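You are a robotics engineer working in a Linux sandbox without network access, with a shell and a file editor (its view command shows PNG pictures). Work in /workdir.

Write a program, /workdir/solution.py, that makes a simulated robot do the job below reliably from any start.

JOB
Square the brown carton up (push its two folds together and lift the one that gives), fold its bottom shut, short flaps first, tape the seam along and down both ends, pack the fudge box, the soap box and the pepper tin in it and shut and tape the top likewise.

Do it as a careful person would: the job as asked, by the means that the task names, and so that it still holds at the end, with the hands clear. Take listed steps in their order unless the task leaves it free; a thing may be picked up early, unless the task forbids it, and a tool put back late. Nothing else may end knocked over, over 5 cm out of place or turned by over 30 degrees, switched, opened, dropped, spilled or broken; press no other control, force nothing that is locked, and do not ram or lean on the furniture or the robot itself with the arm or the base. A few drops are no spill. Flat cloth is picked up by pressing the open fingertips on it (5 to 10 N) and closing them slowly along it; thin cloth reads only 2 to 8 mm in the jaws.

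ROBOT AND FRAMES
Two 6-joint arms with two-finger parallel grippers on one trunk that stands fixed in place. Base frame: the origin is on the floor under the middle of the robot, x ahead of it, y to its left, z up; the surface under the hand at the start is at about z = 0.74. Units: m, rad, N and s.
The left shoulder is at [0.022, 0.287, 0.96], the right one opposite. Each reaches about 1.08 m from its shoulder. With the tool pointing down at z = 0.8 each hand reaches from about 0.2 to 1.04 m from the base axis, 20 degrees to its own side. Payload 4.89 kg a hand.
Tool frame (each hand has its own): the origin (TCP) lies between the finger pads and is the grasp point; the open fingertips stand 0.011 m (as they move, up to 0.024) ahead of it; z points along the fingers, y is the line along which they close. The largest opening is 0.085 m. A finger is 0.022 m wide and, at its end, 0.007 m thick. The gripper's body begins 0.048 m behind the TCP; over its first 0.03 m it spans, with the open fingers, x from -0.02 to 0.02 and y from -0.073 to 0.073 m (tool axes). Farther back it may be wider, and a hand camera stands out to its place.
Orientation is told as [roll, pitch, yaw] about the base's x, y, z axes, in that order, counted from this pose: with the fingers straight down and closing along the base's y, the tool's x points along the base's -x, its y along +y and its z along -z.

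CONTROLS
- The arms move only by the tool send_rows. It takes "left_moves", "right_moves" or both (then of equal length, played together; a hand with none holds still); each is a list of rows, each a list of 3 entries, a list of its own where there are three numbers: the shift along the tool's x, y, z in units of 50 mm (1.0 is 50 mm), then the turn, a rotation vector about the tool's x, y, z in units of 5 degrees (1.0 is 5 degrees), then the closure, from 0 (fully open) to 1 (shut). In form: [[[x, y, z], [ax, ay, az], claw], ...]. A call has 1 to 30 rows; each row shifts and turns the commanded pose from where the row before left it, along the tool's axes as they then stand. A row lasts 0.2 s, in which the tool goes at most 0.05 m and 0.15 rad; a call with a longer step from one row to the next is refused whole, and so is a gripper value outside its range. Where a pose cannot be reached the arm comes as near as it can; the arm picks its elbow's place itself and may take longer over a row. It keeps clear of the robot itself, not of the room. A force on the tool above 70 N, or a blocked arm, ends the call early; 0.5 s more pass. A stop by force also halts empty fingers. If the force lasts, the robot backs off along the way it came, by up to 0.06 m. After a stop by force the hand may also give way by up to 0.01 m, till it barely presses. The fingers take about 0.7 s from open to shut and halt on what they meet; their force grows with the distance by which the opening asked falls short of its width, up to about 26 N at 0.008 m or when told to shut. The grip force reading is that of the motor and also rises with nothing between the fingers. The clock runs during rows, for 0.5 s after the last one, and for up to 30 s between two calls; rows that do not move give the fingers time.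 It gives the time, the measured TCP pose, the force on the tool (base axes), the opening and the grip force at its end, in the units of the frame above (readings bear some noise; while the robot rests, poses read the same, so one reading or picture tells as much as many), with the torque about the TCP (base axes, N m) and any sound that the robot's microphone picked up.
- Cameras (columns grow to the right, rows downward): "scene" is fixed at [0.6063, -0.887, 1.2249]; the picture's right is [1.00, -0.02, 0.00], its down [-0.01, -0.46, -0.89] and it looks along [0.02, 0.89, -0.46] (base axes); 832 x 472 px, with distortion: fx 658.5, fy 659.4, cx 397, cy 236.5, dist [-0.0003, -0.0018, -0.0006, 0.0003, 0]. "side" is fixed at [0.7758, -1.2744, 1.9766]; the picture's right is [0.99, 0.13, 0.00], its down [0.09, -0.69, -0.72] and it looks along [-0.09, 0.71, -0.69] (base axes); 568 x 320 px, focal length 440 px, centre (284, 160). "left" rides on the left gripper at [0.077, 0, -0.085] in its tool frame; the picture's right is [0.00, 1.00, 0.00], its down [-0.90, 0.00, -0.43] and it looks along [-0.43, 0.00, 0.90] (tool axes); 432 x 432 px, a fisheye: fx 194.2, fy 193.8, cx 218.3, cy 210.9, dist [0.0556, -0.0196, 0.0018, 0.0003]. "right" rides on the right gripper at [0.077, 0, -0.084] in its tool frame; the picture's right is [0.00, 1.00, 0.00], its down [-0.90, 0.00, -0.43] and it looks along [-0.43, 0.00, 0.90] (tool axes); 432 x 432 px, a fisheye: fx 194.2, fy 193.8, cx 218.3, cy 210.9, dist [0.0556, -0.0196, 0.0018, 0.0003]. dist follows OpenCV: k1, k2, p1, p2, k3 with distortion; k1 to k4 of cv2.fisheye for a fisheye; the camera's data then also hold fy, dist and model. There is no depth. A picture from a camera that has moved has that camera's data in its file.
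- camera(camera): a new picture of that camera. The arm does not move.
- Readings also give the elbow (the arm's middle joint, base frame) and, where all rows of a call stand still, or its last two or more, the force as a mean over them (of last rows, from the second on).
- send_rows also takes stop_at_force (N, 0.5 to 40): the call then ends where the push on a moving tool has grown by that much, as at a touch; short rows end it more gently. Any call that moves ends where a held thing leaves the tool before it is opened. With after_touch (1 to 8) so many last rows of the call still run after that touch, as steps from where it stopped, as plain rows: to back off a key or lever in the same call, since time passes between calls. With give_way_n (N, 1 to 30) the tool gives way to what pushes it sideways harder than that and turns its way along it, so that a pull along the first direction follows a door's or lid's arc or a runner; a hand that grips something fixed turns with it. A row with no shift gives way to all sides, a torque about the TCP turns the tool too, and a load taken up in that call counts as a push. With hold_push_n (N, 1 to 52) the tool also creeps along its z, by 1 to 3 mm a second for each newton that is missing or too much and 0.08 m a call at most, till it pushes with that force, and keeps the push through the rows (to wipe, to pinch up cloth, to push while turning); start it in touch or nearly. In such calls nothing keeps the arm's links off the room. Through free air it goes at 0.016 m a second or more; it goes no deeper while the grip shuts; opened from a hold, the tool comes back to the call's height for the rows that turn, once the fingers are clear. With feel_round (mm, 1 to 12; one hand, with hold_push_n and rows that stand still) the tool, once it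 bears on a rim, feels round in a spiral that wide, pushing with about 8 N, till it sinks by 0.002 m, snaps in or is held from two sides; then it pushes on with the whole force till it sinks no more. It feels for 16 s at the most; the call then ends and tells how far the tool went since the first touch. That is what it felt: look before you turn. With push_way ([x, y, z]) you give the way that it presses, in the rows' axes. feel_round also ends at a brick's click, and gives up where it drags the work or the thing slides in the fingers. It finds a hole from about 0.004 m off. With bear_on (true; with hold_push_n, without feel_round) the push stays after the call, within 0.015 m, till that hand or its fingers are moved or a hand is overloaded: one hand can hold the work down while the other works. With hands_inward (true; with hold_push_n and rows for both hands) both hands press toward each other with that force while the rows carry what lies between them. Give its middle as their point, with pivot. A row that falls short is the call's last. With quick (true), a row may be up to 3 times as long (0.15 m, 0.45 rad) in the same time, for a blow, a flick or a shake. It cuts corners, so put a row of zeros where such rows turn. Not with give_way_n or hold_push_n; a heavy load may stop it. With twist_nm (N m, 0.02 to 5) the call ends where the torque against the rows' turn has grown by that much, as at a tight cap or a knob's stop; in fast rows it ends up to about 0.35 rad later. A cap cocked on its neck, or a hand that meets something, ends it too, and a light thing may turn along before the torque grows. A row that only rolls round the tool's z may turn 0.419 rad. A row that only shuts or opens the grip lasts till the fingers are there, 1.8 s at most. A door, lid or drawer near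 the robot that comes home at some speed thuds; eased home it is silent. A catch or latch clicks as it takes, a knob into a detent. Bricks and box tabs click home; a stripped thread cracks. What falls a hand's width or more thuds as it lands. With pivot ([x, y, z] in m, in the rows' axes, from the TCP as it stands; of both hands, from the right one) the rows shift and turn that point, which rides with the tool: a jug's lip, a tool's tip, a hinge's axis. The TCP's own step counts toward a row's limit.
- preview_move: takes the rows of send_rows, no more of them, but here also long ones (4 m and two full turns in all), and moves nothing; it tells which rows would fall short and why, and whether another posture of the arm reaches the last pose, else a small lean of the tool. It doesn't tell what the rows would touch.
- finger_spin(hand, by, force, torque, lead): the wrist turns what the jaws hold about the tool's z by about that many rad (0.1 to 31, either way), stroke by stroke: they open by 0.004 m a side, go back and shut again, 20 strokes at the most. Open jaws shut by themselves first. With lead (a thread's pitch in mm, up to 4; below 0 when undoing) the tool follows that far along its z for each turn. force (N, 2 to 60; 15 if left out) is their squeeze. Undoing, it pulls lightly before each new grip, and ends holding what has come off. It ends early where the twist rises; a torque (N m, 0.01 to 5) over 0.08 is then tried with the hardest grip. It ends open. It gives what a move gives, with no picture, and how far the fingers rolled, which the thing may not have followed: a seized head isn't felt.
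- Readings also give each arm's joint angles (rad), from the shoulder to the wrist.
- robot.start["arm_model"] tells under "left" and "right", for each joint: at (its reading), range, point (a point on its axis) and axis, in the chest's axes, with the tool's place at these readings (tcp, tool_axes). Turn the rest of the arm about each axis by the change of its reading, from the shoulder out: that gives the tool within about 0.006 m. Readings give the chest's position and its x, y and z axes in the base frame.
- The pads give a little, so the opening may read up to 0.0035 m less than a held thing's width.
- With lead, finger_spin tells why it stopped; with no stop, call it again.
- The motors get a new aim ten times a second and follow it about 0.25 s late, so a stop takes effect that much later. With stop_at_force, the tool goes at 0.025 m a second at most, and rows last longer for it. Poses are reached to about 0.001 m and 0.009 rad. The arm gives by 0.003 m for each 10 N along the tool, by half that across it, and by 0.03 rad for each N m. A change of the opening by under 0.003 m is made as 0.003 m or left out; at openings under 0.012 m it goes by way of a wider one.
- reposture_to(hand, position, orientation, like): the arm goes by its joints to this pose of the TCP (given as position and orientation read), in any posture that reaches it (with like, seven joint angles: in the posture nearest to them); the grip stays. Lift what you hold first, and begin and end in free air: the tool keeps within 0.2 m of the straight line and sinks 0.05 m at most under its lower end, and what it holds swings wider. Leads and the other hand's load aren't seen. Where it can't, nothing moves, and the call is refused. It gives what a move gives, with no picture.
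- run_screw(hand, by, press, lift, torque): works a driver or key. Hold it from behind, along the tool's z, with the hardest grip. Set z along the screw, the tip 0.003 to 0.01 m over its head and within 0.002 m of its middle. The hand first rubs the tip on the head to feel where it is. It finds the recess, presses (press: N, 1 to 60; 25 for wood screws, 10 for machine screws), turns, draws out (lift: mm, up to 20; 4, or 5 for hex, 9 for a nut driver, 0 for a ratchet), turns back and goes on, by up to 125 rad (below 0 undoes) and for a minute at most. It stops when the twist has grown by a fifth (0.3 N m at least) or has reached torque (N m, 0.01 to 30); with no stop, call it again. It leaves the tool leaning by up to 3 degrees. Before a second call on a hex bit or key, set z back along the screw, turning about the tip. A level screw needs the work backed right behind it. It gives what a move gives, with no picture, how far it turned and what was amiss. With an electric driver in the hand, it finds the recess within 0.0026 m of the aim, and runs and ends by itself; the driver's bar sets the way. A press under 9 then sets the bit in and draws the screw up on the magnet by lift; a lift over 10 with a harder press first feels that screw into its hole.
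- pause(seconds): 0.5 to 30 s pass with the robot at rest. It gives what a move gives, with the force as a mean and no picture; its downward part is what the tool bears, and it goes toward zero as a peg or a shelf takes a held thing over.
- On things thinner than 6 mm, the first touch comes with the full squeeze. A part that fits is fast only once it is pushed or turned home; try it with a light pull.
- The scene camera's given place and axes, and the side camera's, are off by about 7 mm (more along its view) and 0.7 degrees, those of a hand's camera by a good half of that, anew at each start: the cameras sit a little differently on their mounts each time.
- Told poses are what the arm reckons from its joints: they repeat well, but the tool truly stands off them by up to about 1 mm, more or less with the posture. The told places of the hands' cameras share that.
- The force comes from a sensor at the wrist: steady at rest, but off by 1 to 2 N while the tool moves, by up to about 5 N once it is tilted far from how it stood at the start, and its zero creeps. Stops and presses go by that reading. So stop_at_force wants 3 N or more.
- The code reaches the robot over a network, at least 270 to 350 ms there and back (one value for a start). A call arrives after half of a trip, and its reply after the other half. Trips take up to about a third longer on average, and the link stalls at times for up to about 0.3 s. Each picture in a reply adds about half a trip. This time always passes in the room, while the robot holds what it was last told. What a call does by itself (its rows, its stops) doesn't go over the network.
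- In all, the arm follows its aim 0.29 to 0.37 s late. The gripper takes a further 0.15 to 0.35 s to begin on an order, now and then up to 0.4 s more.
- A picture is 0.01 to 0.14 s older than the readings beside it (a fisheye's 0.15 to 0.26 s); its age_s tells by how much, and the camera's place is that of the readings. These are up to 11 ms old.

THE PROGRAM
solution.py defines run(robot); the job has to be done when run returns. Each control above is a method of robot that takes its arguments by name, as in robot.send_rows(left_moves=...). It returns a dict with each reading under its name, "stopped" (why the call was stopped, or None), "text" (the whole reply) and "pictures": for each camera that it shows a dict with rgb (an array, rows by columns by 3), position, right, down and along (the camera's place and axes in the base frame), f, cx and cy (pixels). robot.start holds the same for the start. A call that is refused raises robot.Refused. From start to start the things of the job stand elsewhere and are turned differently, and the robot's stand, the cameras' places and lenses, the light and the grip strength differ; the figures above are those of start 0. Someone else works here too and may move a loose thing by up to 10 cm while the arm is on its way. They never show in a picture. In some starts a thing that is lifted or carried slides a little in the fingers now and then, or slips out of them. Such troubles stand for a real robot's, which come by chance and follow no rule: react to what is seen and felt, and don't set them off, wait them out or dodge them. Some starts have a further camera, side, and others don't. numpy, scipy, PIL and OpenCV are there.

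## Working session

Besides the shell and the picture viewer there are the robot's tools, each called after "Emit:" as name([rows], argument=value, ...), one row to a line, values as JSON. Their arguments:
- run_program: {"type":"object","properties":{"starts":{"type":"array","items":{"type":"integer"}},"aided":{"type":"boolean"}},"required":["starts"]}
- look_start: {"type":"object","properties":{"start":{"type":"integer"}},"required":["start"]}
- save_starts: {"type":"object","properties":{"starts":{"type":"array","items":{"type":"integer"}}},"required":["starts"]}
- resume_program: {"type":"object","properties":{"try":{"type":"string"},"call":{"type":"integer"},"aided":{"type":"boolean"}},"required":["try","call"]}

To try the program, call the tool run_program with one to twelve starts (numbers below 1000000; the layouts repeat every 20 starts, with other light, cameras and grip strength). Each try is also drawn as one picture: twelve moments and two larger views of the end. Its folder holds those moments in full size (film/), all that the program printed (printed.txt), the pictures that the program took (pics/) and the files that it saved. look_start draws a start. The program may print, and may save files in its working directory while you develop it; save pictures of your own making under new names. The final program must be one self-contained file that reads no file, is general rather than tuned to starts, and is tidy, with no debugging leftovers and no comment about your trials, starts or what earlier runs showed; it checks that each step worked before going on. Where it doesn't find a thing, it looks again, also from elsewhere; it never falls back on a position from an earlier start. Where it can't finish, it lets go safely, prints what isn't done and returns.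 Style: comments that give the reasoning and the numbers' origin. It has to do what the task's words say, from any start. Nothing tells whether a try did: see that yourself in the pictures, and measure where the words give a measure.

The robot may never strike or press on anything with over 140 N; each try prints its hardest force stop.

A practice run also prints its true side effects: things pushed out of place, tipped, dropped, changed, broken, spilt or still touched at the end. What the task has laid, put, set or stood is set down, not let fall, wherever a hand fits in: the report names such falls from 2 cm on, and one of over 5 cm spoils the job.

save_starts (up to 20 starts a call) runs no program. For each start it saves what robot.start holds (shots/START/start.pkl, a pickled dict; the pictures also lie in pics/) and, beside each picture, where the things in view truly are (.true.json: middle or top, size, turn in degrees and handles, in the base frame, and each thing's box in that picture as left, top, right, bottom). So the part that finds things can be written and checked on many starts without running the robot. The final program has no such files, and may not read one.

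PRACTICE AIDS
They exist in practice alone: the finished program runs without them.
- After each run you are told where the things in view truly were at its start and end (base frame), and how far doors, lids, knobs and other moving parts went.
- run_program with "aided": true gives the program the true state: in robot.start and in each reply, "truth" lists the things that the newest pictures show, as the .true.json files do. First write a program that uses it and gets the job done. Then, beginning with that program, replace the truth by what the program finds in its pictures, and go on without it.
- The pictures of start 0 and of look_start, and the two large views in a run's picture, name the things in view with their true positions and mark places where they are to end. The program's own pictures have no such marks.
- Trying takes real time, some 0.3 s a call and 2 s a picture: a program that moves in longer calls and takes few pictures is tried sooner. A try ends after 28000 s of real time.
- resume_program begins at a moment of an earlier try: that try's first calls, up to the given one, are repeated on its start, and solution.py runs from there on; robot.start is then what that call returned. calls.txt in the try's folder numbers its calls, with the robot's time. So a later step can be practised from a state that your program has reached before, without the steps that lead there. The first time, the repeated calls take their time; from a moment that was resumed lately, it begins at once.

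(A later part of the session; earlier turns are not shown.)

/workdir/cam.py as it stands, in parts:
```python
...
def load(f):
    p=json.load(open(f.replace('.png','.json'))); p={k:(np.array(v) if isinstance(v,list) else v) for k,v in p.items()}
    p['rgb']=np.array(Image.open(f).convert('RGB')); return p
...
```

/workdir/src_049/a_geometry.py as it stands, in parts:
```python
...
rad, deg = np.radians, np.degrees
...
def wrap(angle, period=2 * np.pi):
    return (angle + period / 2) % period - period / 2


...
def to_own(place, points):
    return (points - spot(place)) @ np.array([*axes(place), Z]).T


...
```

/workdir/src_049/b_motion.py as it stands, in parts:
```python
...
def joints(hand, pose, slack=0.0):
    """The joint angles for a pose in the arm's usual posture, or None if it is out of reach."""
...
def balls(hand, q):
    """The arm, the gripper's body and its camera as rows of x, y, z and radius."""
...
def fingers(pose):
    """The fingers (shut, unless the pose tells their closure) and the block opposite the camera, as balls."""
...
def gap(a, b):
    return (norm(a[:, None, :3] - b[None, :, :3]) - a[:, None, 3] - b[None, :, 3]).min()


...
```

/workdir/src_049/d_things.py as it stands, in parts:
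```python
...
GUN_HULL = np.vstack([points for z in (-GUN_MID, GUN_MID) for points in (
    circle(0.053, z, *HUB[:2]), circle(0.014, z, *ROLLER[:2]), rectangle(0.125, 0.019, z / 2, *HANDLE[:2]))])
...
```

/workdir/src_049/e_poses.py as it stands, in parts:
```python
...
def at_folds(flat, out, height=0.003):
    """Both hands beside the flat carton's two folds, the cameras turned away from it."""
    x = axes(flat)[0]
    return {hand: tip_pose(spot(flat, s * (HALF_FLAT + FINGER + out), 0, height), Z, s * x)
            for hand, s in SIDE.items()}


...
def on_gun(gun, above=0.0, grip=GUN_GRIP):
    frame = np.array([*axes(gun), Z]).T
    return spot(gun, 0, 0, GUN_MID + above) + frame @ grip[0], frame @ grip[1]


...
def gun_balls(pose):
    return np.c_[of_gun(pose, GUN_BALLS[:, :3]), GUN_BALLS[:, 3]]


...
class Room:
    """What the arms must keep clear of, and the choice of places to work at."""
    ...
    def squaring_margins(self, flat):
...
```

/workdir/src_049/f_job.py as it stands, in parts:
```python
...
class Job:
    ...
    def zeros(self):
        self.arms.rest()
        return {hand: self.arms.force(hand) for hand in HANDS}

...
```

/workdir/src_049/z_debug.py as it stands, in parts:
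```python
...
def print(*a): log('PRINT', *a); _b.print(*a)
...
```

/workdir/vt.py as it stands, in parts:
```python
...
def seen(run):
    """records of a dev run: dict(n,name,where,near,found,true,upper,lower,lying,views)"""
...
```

```bash
cd /workdir; sed -n 44,47p runs/049_start202/calls.txt | cut -c1-400; grep -n "touch" runs/049_start202/log.txt | head -3;  cat src/z_debug.py; cat vt.py | head -60
```

```text
44 94.0 s camera
45 94.5 s camera
46 97.0 s send_rows
47 98.3 s pause
8:  46 25   ! push_folds<square_up ['touch']
13:  75 38   ! push_folds<square_up ['touch']
18: 101 51   ! push_folds<square_up ['touch']


# ---- development only
import time as _time, traceback as _tb, inspect as _inspect, pickle as _pickle, builtins as _b
np.set_printoptions(precision=3, suppress=True, linewidth=250)
_log = open('log.txt', 'w', buffering=1); _T = {}; _J = [None]; _seen = []
def _where():
    return '<'.join(f.function for f in _inspect.stack(0)[2:] if 'self' in f.frame.f_locals and isinstance(f.frame.f_locals['self'], Job) and f.function[0] not in '_<' and f.function not in ('f', 'attempt', 'shut_and_tape', 'home_in', 'approach_carton', 'close_bottom', 'stand_upright', 'stand_on', 'find'))[:40]
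def log(*a): _b.print('%4.0f' % _J[0].arms.reply['clock'], _J[0].robot.n, *a, file=_log)
def print(*a): log('PRINT', *a); _b.print(*a)
def _angles():
    return ' '.join(sorted(''.join(w[0] for w in k.split()[2:]).replace('b', 'B', k.split()[2] == 'back') + '%.0f' % v['now'] for k, v in _T.items() if 'now' in v and abs(v['now']) > 1.9 and abs(v['now'] - 90) > 1.9))
def _true(name, job):
    try:
        if name == 'carton':
            a, b = (np.array(_T['brown carton %s wall' % s]['centre']) for s in ('left', 'right'))
            return np.r_[(a + b)[:2] / 2, np.arctan2(*(b - a)[1::-1])]
        t = _T[{'flat': 'brown carton', 'gun': 'red tape gun'}.get(name, name)]
        p = np.r_[t['centre'][:2], rad(t['yaw'])]
        return moved(p, 0.085) if name == 'flat' else p
    except KeyError: return np.full(3, np.nan)
def _err(p, t, period=np.pi):
    e = np.r_[to_own(t, spot(p))[:2] * 1e3, deg(wrap(p[2] - t[2], period))]
    return '-' if np.isnan(e[0]) else '[%.0f %.0f %.1f]' % tuple(e)
class _Robot:
    def __init__(s, r): s.r = r; s.start = r.start; s.Refused = r.Refused; s.n = 0; s.note(r.start)
    def note(s, reply):
        for t in reply.get('truth', []): _T[t['name']] = t
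    def __getattr__(s, name):
        def call(**k):
            s.n += 1; reply = getattr(s.r, name)(**k); s.note(reply)
            odd = [l[:130] for l in reply['text'].split('\n') if name != 'camera' and l and not l.startswith(('clock', 'left_', 'right_', 'stops so far', 'hardest press', 'chest', 'left joints', 'right joints')) and l.replace('heard:', '').replace('rip', '').strip(' ,;')]
            odd = [o if 'as much as was asked' not in o and 'push on' not in o else 'touch' for o in odd]
            if odd: log('  !', _where(), odd)
            return reply
        return call
_search, _calibrate, _fit, _skew, _taped, _fc, _slip = search, calibrate, fit, find_skew, taped_shares, find_carton, Job.check_slip
_last = [None]
def _rec(name, near, found, extra=None):
    j = _J[0]; _seen.append((j.robot.n, name, _where(), near, found, _true(name, j), *j.state, j.mounts, j.wood, extra)); _pickle.dump(_seen, open('seen.pkl', 'wb'))
def search(*a, **k):
    _last[0] = r = _search(*a, **k); return r
def fit(*a, **k):
    _last[0] = r = _fit(*a, **k); return r
def calibrate(v):
    r = _calibrate(v); log('mount', (r * 1e3).round(1)); return r
def find_skew(v, near, reach):
    r = _skew(v, near, reach); log('skew', r[1], '%.2f' % r[2], 'moved', _err(r[0], near), 'err', _err(r[0], _true('carton', 0)), _angles()); _rec('carton', near, r[0]); return r
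def taped_shares(v, place, level):
    r = list(_taped(v, place, level)); log('taped', np.round(r, 2)); _rec('taped', place, place); return r
def find_carton(state, v, near, reach):
    r = _fc(state, v, near, reach); log(_where(), 'carton %.2f' % r[1], *(['moved', _err(r[0], near), 'err', _err(r[0], _true('carton', 0)), _angles()] if state == _J[0].state else ['(old)']))
    if state == _J[0].state: _rec('carton', near, r[0])
    return r
def _check_slip(self, hand, shape, grip, view, least):
    try: _slip(self, hand, shape, grip, view, least)
    finally:
        n = self.load if hand == 'left' else 'red tape gun'; t = ''
        if n in _T:
            p, r = self.arms.pose(hand); c = np.array([0, 0, GOODS[n][1][2] / 2 if hand == 'left' else GUN_MID])
            t = 'true dz dx', ((r.T @ (_T[n]['centre'] - p) - grip[1].T @ (c - grip[0])) * 1e3)[[2, 0, 1]].round(0)
        log(_where(), 'slip %.2f' % _last[0][1], (_last[0][0] * [1e3, 1e3, 57.3]).round(1), *t); _rec('slip ' + n, _last[0][0], _last[0][0], self.arms.pose(hand))
Job.check_slip = _check_slip
_ffg = find_fallen_gun
def find_fallen_gun(v, spots):
    r = _ffg(v, spots); t = _T.get('red tape gun', {}); log('fallen gun', r[1:], to_own(_J[0].room.table, spot(r[0]))[:2], '%.0f' % deg(wrap(r[0][2] - _J[0].room.table[2])), 'err', _err(r[0], _true('gun', 0), 2 * np.pi), 'z', t.get('centre', [0, 0, 0])[2]); _rec('fallen', r[0], r[0], r[1]); return r
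_fg = find_goods; _best = []
def find_goods(*a, **k):
    r = _fg(*a, **k); _best.append(r[1]); return r
def _wrap_find(fn, name):
    def f(self, *a, **k):
        _best.clear(); r = fn(self, *a, **k); n = a[0] if name == 'goods' else name
        log(_where(), n, np.round(_best, 2) if _best else '%.2f' % _last[0][1], r[1], self.feet.get(n, ''), 'moved', _err(r[0], a[-2]), 'err', _err(r[0], _true(n, self))); _rec(n, a[-2], r[0], self.feet.get(n))
        return r
    return f
for _n in ('flat', 'gun', 'goods'): setattr(Job, 'find_' + _n, _wrap_find(getattr(Job, 'find_' + _n), _n))
_mr = Job.move_roller
def _logged_roller(self, *way, **k):
    _mr(self, *way, **k); F = np.array([*axes(self.carton), Z])
    p, r = self.arms.pose('right'); s = self.slips['right']; p, r = p + r @ [s[1], 0, s[0]], r @ turn(s[2] * EY)
    roller = to_own(self.carton, p + r @ GUN_GRIP[1].T @ (ROLLER - GUN_GRIP[0])) - self.state.level * Z
    log('   roll', '%.0f %.0f n%d' % (way[-1][0] * 1e3, way[-1][1] * 1e3, way[-1][2]), 'at', (roller * 1e3).round(0), 'F', (F @ self.arms.force('right') + 5.7 * Z).round(1), 'FL', (F @ self.arms.force('left')).round(0), self.arms.reply['text'].count('rip'))
Job.move_roller = _logged_roller
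def _step(name):
    fn = getattr(Job, name)
    def f(self, *a, **k):
        if name != 'put_gun_back' or 'right' in self.slips: log('>>', name, *[x for x in a if isinstance(x, str)])
        _pickle.dump({k: (v.__dict__ if k == 'room' and v else tuple(v) if k == 'state' else v) for k, v in self.__dict__.items() if k not in ('robot', 'arms')} | {'aim': self.arms.aim, 'closure': self.arms.closure}, open('state_%d.pkl' % self.robot.n, 'wb'))
        r = fn(self, *a, **k)
        if name == 'survey':
            log('  survey', *[_err(p, _true(n, self)) for n, p in (('flat', self.flat), ('gun', self.room.gun), *self.room.goods.items())], np.round(_best, 2), 'depth %.2f' % self.room.depth)
        return r
    f.__name__ = name; setattr(Job, name, f)
for _n in ('survey', 'square_up', 'turn_over', 'move_carton', 'fold_short_flaps', 'fold_long_flaps', 'tape', 'take_gun', 'move_gun', 'right_gun', 'drag_gun', 'recover_gun', 'bend_again', 'put_gun_back', 'pack'): _step(_n)
def run(robot):
    job = _J[0] = Job(_Robot(robot))
    try:
        if RESUME:
            st = _pickle.load(open(RESUME[0], 'rb')); job.arms.aim, job.arms.closure = st.pop('aim'), st.pop('closure')
            room = Room(None); room.__dict__.update(st.pop('room')); job.__dict__.update(st, room=room); job.state = State(*job.state); job.robot.n = int(RESUME[0].split('_')[-1][:-4])
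            exec(RESUME[1], globals(), {'self': job, 'S': [s for _, s in job.stages()]})
        else:
            for _, stage in job.stages(): stage()
        log('DONE'); _b.print('DONE')
    except Exception as e:
        log('FAILED', repr(e), '' if isinstance(e, Trouble) else _tb.format_exc()[-900:]); _b.print('FAILED', repr(e))
# offline helpers for vision tests
import pickle,json,glob,time,sys,numpy as np,cv2
from PIL import Image
G={}
for f in sorted(glob.glob('/workdir/src/[a-e]_*.py')): exec(compile(open(f).read(),f,'exec'),globals())
np.set_printoptions(precision=3,suppress=True,linewidth=200)
def start(k):
    S=pickle.load(open(f'/workdir/shots/{k}/start.pkl','rb')); T={}
    for f in glob.glob(f'/workdir/shots/{k}/pics/*.true.json'):
        for t in json.load(open(f))['things']: T[t['name']]=t
    return S,T,[View(S['pictures'][h]) for h in HANDS]
def pic(f):
    p=json.load(open(f.replace('.png','.json'))); p['rgb']=np.array(Image.open(f).convert('RGB')); return View(p)
def tp(t): return np.r_[t['centre'][:2],rad(t['yaw'])]
def err(p,t,period=2*np.pi): return np.r_[(p-t)[:2]*1e3,deg(wrap(p[2]-t[2],period))].round(1)
def draw(view,items,s=2,mask=False):
    im=np.array(view.picture['rgb'])
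    if mask: im[view.clear<.5]=im[view.clear<.5]//2+np.array([0,0,70],np.uint8)
    im=cv2.resize(im,None,fx=s,fy=s,interpolation=cv2.INTER_CUBIC)
    for shape,place in items:
        seen=shape.seen_from(to_own(place,view.eye)); m,a,n=shape.lay(view,place,seen)
        for p,d in zip(m,a): cv2.line(im,tuple(np.int32(((p-d*.6+.5)*s-.5)*16)),tuple(np.int32(((p+d*.6+.5)*s-.5)*16)),(0,255,0),1,cv2.LINE_AA,4)
    return im
def sheet(ims,cols,f='/workdir/v/a.png'):
    ims=list(ims); ims+=[ims[0]*0]*(-len(ims)%cols)
    Image.fromarray(np.vstack([np.hstack(ims[i:i+cols]) for i in range(0,len(ims),cols)])).save(f)
def flatview(v,p,z,xr,yr,res,xs=(),ys=()):
    X,Y=np.meshgrid(np.arange(xr[0],xr[1],res),np.arange(yr[1],yr[0],-res))
    P=to_base(p,np.stack([X,Y,X*0+z],-1)); im=sample(np.array(v.picture['rgb']),v.pixels(P)).copy()
    for x in xs: im[::5,int((x-xr[0])/res)]=(0,255,255)
    for y in ys: im[int((yr[1]-y)/res),::5]=(0,255,255)
    return im
def layout(k):
    l=pickle.load(open('/workdir/v/layouts.pkl','rb'))[k]; r=Room(l['table'],l['free']); r.gun=l['gun']; r.goods={n:l[n] for n in GOODS}
    r.board=np.r_[l['soap box'][:2],l['fudge box'][2]]; return r,l
def seen(run):
    """records of a dev run: dict(n,name,where,near,found,true,upper,lower,lying,views)"""
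    run=glob.glob('/workdir/runs/'+run+'*')[0]; R=pickle.load(open(run+'/seen.pkl','rb'))
    calls=[l.split() for l in open(run+'/calls.txt')]; cams=[int(c[0]) for c in calls if c[3]=='camera']
    pics=[f for f in sorted(glob.glob(run+'/pics/*.png'),key=lambda f:int(f.split('/')[-1].split('_')[0])) if not f.split('/')[-1].startswith('000_')]
    cams=cams[len(cams)-len(pics):]; out=[]
    for n,name,where,near,found,true,upper,lower,lying,mounts,wood,*extra in R:
        fs=[]; k=n
        while k in cams: fs.insert(0,pics[cams.index(k)]); k-=1
        out.append(dict(n=n,name=name,where=where,near=near,found=found,true=true,upper=upper,lower=lower,lying=lying,files=fs,extra=extra and extra[0],state=State(upper,lower,lying),mounts=mounts,wood=wood))
    return out
def views(rec):
    V=[]
    for f in rec['files']:
        v=pic(f); v.remount(rec['mounts']['left' if 'left' in f.split('/')[-1] else 'right']); v.wood=rec['wood']; V.append(v)
    return V
_S=pickle.load(open('/workdir/shots/13/start.pkl','rb'))
def pose_of(v):
    """tool pose from a hand picture's told camera"""
    h='left'; a=_S['pictures'][h]; R0=np.diag([-1.,1,-1]); M=np.array([a[k] for k in('right','down','along')])@R0; off=R0.T@(np.array(a['position'])-_S[h+'_position'])
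    Rr=np.array([v.picture[k] for k in ('right','down','along')]).T@M
    return np.array(v.picture['position'])-Rr@off,Rr
```

```bash
cd /workdir; cat > t43.py <<'EOF'
from vt import *
import sys
for run,st in (('049_start202',15),('049_start201',15)):
    fs=sorted(glob.glob(f'runs/{run}/state_*.pkl'),key=lambda f:int(f.split('_')[-1][:-4]))
    S=pickle.load(open(fs[1],'rb')); r=Room(None); r.__dict__.update(S['room'])
    recs=[x for x in seen(run) if x['name']=='flat']
    print(run,'gun',r.gun,deg(r.gun[2]),'table',r.table)
    for x in recs[:4]:
        f=x['found']; print(x['n'],'flat',f,'true',x['true'],np.round(list(r.squaring_margins(f)),3))
        pose=at_folds(f,0.012)['right']; print('   fingers to gun',gap(fingers(pose),gun_balls(on_gun(r.gun))), 'body', gap(balls('right',joints('right',pose)),gun_balls(on_gun(r.gun))))
        print('   tip in gun frame', to_own(r.gun,pose[0]), deg(wrap(f[2]-r.gun[2])))
print(gun_balls(on_gun(np.zeros(3))))
print(GUN_HULL.round(3).min(0),GUN_HULL.round(3).max(0))
EOF
python3 t43.py; grep -n "GUN_HULL\|^HUB\|^ROLLER\|^HANDLE\|GUN_MID" src/d_things.py
```

```text
049_start202 gun [ 0.927 -0.295  0.719] 41.16845345878902 table [ 0.236  0.135 -0.788]
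19 flat [ 0.695 -0.127 -0.804] true [ 0.696 -0.124 -0.803] [0.032 0.196 0.005 0.004 0.064 0.02  0.045 0.034 0.082]
   fingers to gun 0.000680416876541988 body 0.0011350695572685393
   tip in gun frame [-0.053  0.052  0.024] -87.24125587790265
23 flat [ 0.695 -0.125 -0.789] true [ 0.696 -0.124 -0.803] [0.034 0.198 0.007 0.001 0.062 0.019 0.045 0.034 0.081]
   fingers to gun -0.0018384987824837593 body -0.00047400803550190496
   tip in gun frame [-0.048  0.053  0.024] -86.35300351506284
32 flat [ 0.695 -0.127 -0.806] true [ 0.696 -0.124 -0.803] [0.033 0.195 0.004 0.004 0.064 0.021 0.045 0.034 0.082]
   fingers to gun 0.0008526357863005499 body 0.001259176198069284
   tip in gun frame [-0.053  0.052  0.024] -87.36350716617652
36 flat [ 0.695 -0.127 -0.803] true [ 0.696 -0.124 -0.803] [0.032 0.196 0.005 0.004 0.064 0.02  0.045 0.033 0.082]
   fingers to gun 0.0008951340625585544 body 0.0013327801377443632
   tip in gun frame [-0.053  0.052  0.024] -87.20505484398265
049_start201 gun [ 0.926 -0.443  0.962] 55.141982751545086 table [ 0.227  0.004 -0.798]
19 flat [ 0.707 -0.234 -0.941] true [ 0.706 -0.234 -0.942] [0.07  0.094 0.006 0.003 0.063 0.018 0.045 0.082 0.084]
   fingers to gun -2.1204690261129866e-05 body 0.0007676887062272181
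   tip in gun frame [-0.028  0.083  0.024] -109.0754581362726
23 flat [ 0.708 -0.236 -0.939] true [ 0.706 -0.234 -0.942] [0.069 0.095 0.005 0.002 0.062 0.017 0.045 0.081 0.083]
   fingers to gun -0.0013486062153403658 body -0.0003737642439077815
   tip in gun frame [-0.028  0.081  0.024] -108.9178343522873
32 flat [ 0.707 -0.234 -0.941] true [ 0.706 -0.234 -0.942] [0.07  0.094 0.007 0.003 0.063 0.018 0.045 0.082 0.084]
   fingers to gun 0.0001317418255518052 body 0.0009256768499634749
   tip in gun frame [-0.028  0.083  0.024] -109.03213835446415
36 flat [ 0.706 -0.233 -0.934] true [ 0.706 -0.234 -0.942] [0.069 0.096 0.008 0.004 0.063 0.018 0.045 0.081 0.083]
   fingers to gun 0.0005408134604042505 body 0.001422864760221021
   tip in gun frame [-0.027  0.084  0.024] -108.68363041600122
[[-0.14  -0.017  0.769  0.017]
 [-0.12  -0.017  0.769  0.017]
 [-0.1   -0.017  0.769  0.017]
 [-0.08  -0.017  0.769  0.017]
 [-0.06  -0.017  0.769  0.017]
 [-0.04  -0.017  0.769  0.017]
 [ 0.038  0.01   0.769  0.058]
 [ 0.105 -0.028  0.769  0.025]
 [ 0.135 -0.045  0.769  0.022]]
[-0.149 -0.064 -0.029] [0.156 0.063 0.029]
26:GUN_MID = 0.029     # half its width
27:HANDLE, HUB, ROLLER = np.array([[-0.0865, -0.0165, 0], [0.038, 0.01, 0], [0.1415, -0.0495, 0]])
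30:GUN_PLATE = np.array([(x, y, -GUN_MID) for x, y in ((-0.039, -0.033), (0.05, -0.039), (0.142, -0.058), (0.145, -0.04),
32:GUN_HULL = np.vstack([points for z in (-GUN_MID, GUN_MID) for points in (
35:HUB_UP, HUB_DOWN, ON_NOSE = (0, 0), (180, 0), (-90, -45)
44:    return turned(np.array(points, float)) - turned(GUN_HULL)[:, 2].min() * Z
58:             + [rectangle(0.11, 0.06, -GUN_MID, 0.016, -0.006)])
```

```bash
cd /workdir; cat runs/049_start204/printed.txt | head -30; grep -n "" runs/049_start204/log.txt | grep -v "roll " | cut -c1-200 | sed -n 20,120p
```

```text
tape, try 1: what the hand holds is not seen in it
tape, try 2: a move ended early (out of reach)
take gun, try 1: a move ended early (out of reach)
take gun, try 2: a move ended early (out of reach)
take gun, try 3: a move ended early (out of reach)
take gun, try 4: the tape gun is not found
take gun, try 5: the tape gun is not found
take gun, try 6: the tape gun is not found
tape, try 3: the tape gun is not found
FAILED Trouble('the tape gun is not found')
20: 208 91 >> fold_long_flaps
21: 216 95 find_carton<fold_long_flaps carton 0.59 moved [0 -0 1.0] err [-1 0 0.2] lbf93
22: 244 105 expect<fold_long_flaps carton 0.60 moved [-0 0 -0.6] err [-0 0 -0.7] Bbf52 Bw92 fbf52 lbf93 lw88 rw88
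23: 244 105 expect<fold_long_flaps carton 0.35 (old)
24: 244 105 >> tape
25: 250 109 find_carton<tape carton 0.58 moved [-0 0 0.0] err [-0 1 -0.7] Bbf52 Bw92 fbf52 lbf93 lw88 rw88
26: 264 119 tape carton 0.49 (old)
27: 264 119 tape carton 0.34 moved [-1 1 -0.6] err [-2 2 -1.3] Bw92 lbf93 lw88 rw88
28: 264 119 >> take_gun
29: 274 122 spy_gun<take_gun<tape gun 0.65 True  moved [3 -3 0.2] err [0 -2 0.2]
30: 283 127 take_gun<tape gun 0.70 True  moved [-2 -0 0.3] err [-2 -3 0.5]
31: 297 133 check_gun<take_gun<tape slip 0.63 [ 2.2 -1.   0.6] true dz dx [ 1. -0. -1.]
33: 302 136 check_gun<tape slip 0.38 [24.4 46.6 -0. ] true dz dx [62. 61.  0.]
34: 302 136 PRINT tape, try 1: what the hand holds is not seen in it
35: 302 136 >> put_gun_back
38: 316 144 check_gun<put_gun_back<free_hands slip 0.40 [20.3 46.7 -0.8] true dz dx [62. 61.  0.]
39: 330 148   ! put_gun_back<free_hands ['touch']
40: 347 154 >> tape
41: 352 158 find_carton<tape carton 0.17 moved [4 19 -1.1] err [47 -50 29.9] Bbf50 Bw92 fbf53 lbf93 lw88 rw88
42: 356 162 find_carton<tape carton 0.31 moved [1 84 -22.5] err [10 4 8.5] Bbf50 Bw92 fbf53 lbf93 lw88 rw88
43: 361 166 find_carton<tape carton 0.17 moved [4 19 -1.3] err [46 -49 29.7] Bbf50 Bw92 fbf53 lbf93 lw88 rw88
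44: 367 170 find_carton<tape carton 0.64 moved [-10 86 -31.1] err [-0 1 -0.1] Bbf50 Bw92 fbf53 lbf93 lw88 rw88
45: 375 174 find_carton<tape carton 0.63 moved [-1 0 -0.3] err [-1 1 -0.4] Bbf50 Bw92 fbf53 lbf93 lw88 rw88
46: 389 184 tape carton 0.60 (old)
47: 389 184 tape carton 0.35 moved [-6 1 -0.4] err [-7 2 -0.8] Bw92 lbf93 lw88 rw88
48: 389 184 >> take_gun
49: 398 187 spy_gun<take_gun<tape gun 0.67 True  moved [36 0 0.8] err [-1 -2 -0.1]
50: 402 190 spy_gun<take_gun<tape gun 0.67 True  moved [1 -0 -0.2] err [1 -2 -0.2]
51: 411 195 take_gun<tape gun 0.68 True  moved [-3 -0 0.4] err [-2 -2 0.2]
52: 426 201 check_gun<take_gun<tape slip 0.62 [ 0.6 -2.1 -2.4] true dz dx [ 1. -3. -0.]
54: 431 204 check_gun<tape slip 0.64 [ 1.2 -2.4 -2.4] true dz dx [ 1. -3. -0.]
56: 435 207 check_gun<land<lay_tape<tape slip 0.64 [ 1.9 -2.8 -2.1] true dz dx [ 2. -3. -1.]
65: 455 220 check_gun<land<lay_tape<tape slip 0.65 [ 2.6 -3.5 -1.4] true dz dx [ 2. -3. -1.]
81: 490 238   ! move_roller<roll<lay_tape<tape ['right hand out of reach, approached as far as the arm can: row 14 (row 14: the arm would meet the other arm; short by 0.005 m and ']
82: 494 238 PRINT tape, try 2: a move ended early (out of reach)
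83: 494 238 >> put_gun_back
84: 494 239   ! move_roller<leave_seam<put_gun_back<free ['right hand out of reach, approached as far as the arm can: row 1 (row 1: the arm would meet the other arm; short by 0.005 m and 0.']
85: 496 239 >> put_gun_back
86: 496 240   ! move_roller<leave_seam<put_gun_back<free ['right hand out of reach, approached as far as the arm can: row 1 (row 1: the arm would meet the other arm; short by 0.004 m and 0.']
87: 501 242 >> tape
88: 501 243   ! tape ['heard: snap']
89: 506 246 find_carton<tape carton 0.62 moved [-3 1 -0.4] err [0 -0 -1.1] Bw92 lbf93 lw88 rw88
90: 514 251 tape carton 0.54 moved [1 -14 -0.3] err [2 -0 -1.3] Btf-8 Bw92 ftf10 lbf93 lw88 rw88
91: 514 251 tape carton 0.54 moved [1 -14 -0.3] err [2 -0 -1.3] Btf-8 Bw92 ftf10 lbf93 lw88 rw88
92: 514 251 >> take_gun
93: 514 251 >> put_gun_back
94: 524 253   ! move_roller<leave_seam<put_gun_back<spy_ ['right hand out of reach, approached as far as the arm can: row 4 (row 4: the arm would meet the other arm; short by 0.006 m and 0.']
95: 525 253 PRINT take gun, try 1: a move ended early (out of reach)
96: 525 253 >> put_gun_back
97: 525 254   ! move_roller<leave_seam<put_gun_back<free ['right hand out of reach, approached as far as the arm can: row 1 (row 1: the arm would meet the other arm; short by 0.006 m and 0.']
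98: 527 254 >> put_gun_back
99: 527 255   ! move_roller<leave_seam<put_gun_back<free ['right hand out of reach, approached as far as the arm can: row 1 (row 1: the arm would meet the other arm; short by 0.006 m and 0.']
100: 531 257 >> take_gun
101: 531 257 >> put_gun_back
102: 531 258   ! move_roller<leave_seam<put_gun_back<spy_ ['right hand out of reach, approached as far as the arm can: row 2 (row 2: the arm would meet the other arm; short by 0.006 m and 0.']
103: 532 258 PRINT take gun, try 2: a move ended early (out of reach)
104: 532 258 >> put_gun_back
105: 532 259   ! move_roller<leave_seam<put_gun_back<free ['right hand out of reach, approached as far as the arm can: row 1 (row 1: the arm would meet the other arm; short by 0.006 m and 0.']
106: 534 259 >> put_gun_back
107: 534 260   ! move_roller<leave_seam<put_gun_back<free ['right hand out of reach, approached as far as the arm can: row 1 (row 1: the arm would meet the other arm; short by 0.006 m and 0.']
108: 538 262 >> take_gun
109: 538 262 >> put_gun_back
110: 538 263   ! move_roller<leave_seam<put_gun_back<spy_ ['right hand out of reach, approached as far as the arm can: row 3 (row 3: the arm would meet the other arm; short by 0.006 m and 0.']
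111: 539 263 PRINT take gun, try 3: a move ended early (out of reach)
112: 539 263 >> put_gun_back
113: 539 264   ! move_roller<leave_seam<put_gun_back<free ['right hand out of reach, approached as far as the arm can: row 1 (row 1: the arm would meet the other arm; short by 0.006 m and 0.']
114: 541 264 >> put_gun_back
115: 541 265   ! move_roller<leave_seam<put_gun_back<free ['right hand out of reach, approached as far as the arm can: row 1 (row 1: the arm would meet the other arm; short by 0.005 m and 0.']
116: 545 267 >> take_gun
117: 545 267 >> put_gun_back
118: 545 268   ! move_roller<leave_seam<put_gun_back<spy_ ['the left forearm leant on something, up to 7 N']
120: 553 270   ! leave_seam<put_gun_back<spy_gun<take_gun ['heard: thud']
122: 569 276 check_gun<put_gun_back<spy_gun<take_gun< slip 0.28 [-20.2 -39.4  -4.7] true dz dx [420. 124. 327.]
123: 591 283 >> recover_gun
124: 604 289 fallen gun ((-90, -45), np.False_) [0.496 0.33 ] 106 err [-166 103 -77.1] z 0.789
125: 618 295 fallen gun ((-90, -45), np.False_) [0.516 0.285] 120 err [-183 149 -63.0] z 0.789
126: 632 301 fallen gun ((180, 0), np.False_) [ 0.908 -0.001] -97 err [-561 454 80.6] z 0.789
127: 648 307 fallen gun ((-90, -45), np.False_) [0.102 0.273] 79 err [231 140 -104.3] z 0.789
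128: 648 307 PRINT take gun, try 4: the tape gun is not found
129: 658 310 >> take_gun
130: 658 310 >> recover_gun
131: 667 316 fallen gun ((-90, -45), np.False_) [0.485 0.318] 117 err [-155 115 -65.7] z 0.789
132: 681 322 fallen gun ((-90, -45), np.False_) [0.517 0.285] 120 err [-184 148 -63.3] z 0.789
133: 695 328 fallen gun ((180, 0), np.False_) [0.888 0.188] 88 err [-551 264 -95.2] z 0.789
134: 710 334 fallen gun ((-90, -45), np.False_) [0.108 0.275] 75 err [224 138 -108.0] z 0.789
135: 710 334 PRINT take gun, try 5: the tape gun is not found
136: 720 337 >> take_gun
137: 720 337 >> recover_gun
138: 730 343 fallen gun ((-90, -45), np.False_) [0.505 0.325] 105 err [-174 108 -78.0] z 0.789
139: 744 349 fallen gun ((-90, -45), np.False_) [0.526 0.282] 116 err [-193 152 -66.5] z 0.789
140: 758 355 fallen gun ((180, 0), np.False_) [ 0.904 -0.   ] -99 err [-557 453 78.5] z 0.789
141: 773 361 fallen gun ((-90, -45), np.False_) [0.102 0.276] 76 err [230 137 -107.0] z 0.789
142: 773 361 PRINT take gun, try 6: the tape gun is not found
143: 783 364 PRINT tape, try 3: the tape gun is not found
144: 791 367 FAILED Trouble('the tape gun is not found') 
```

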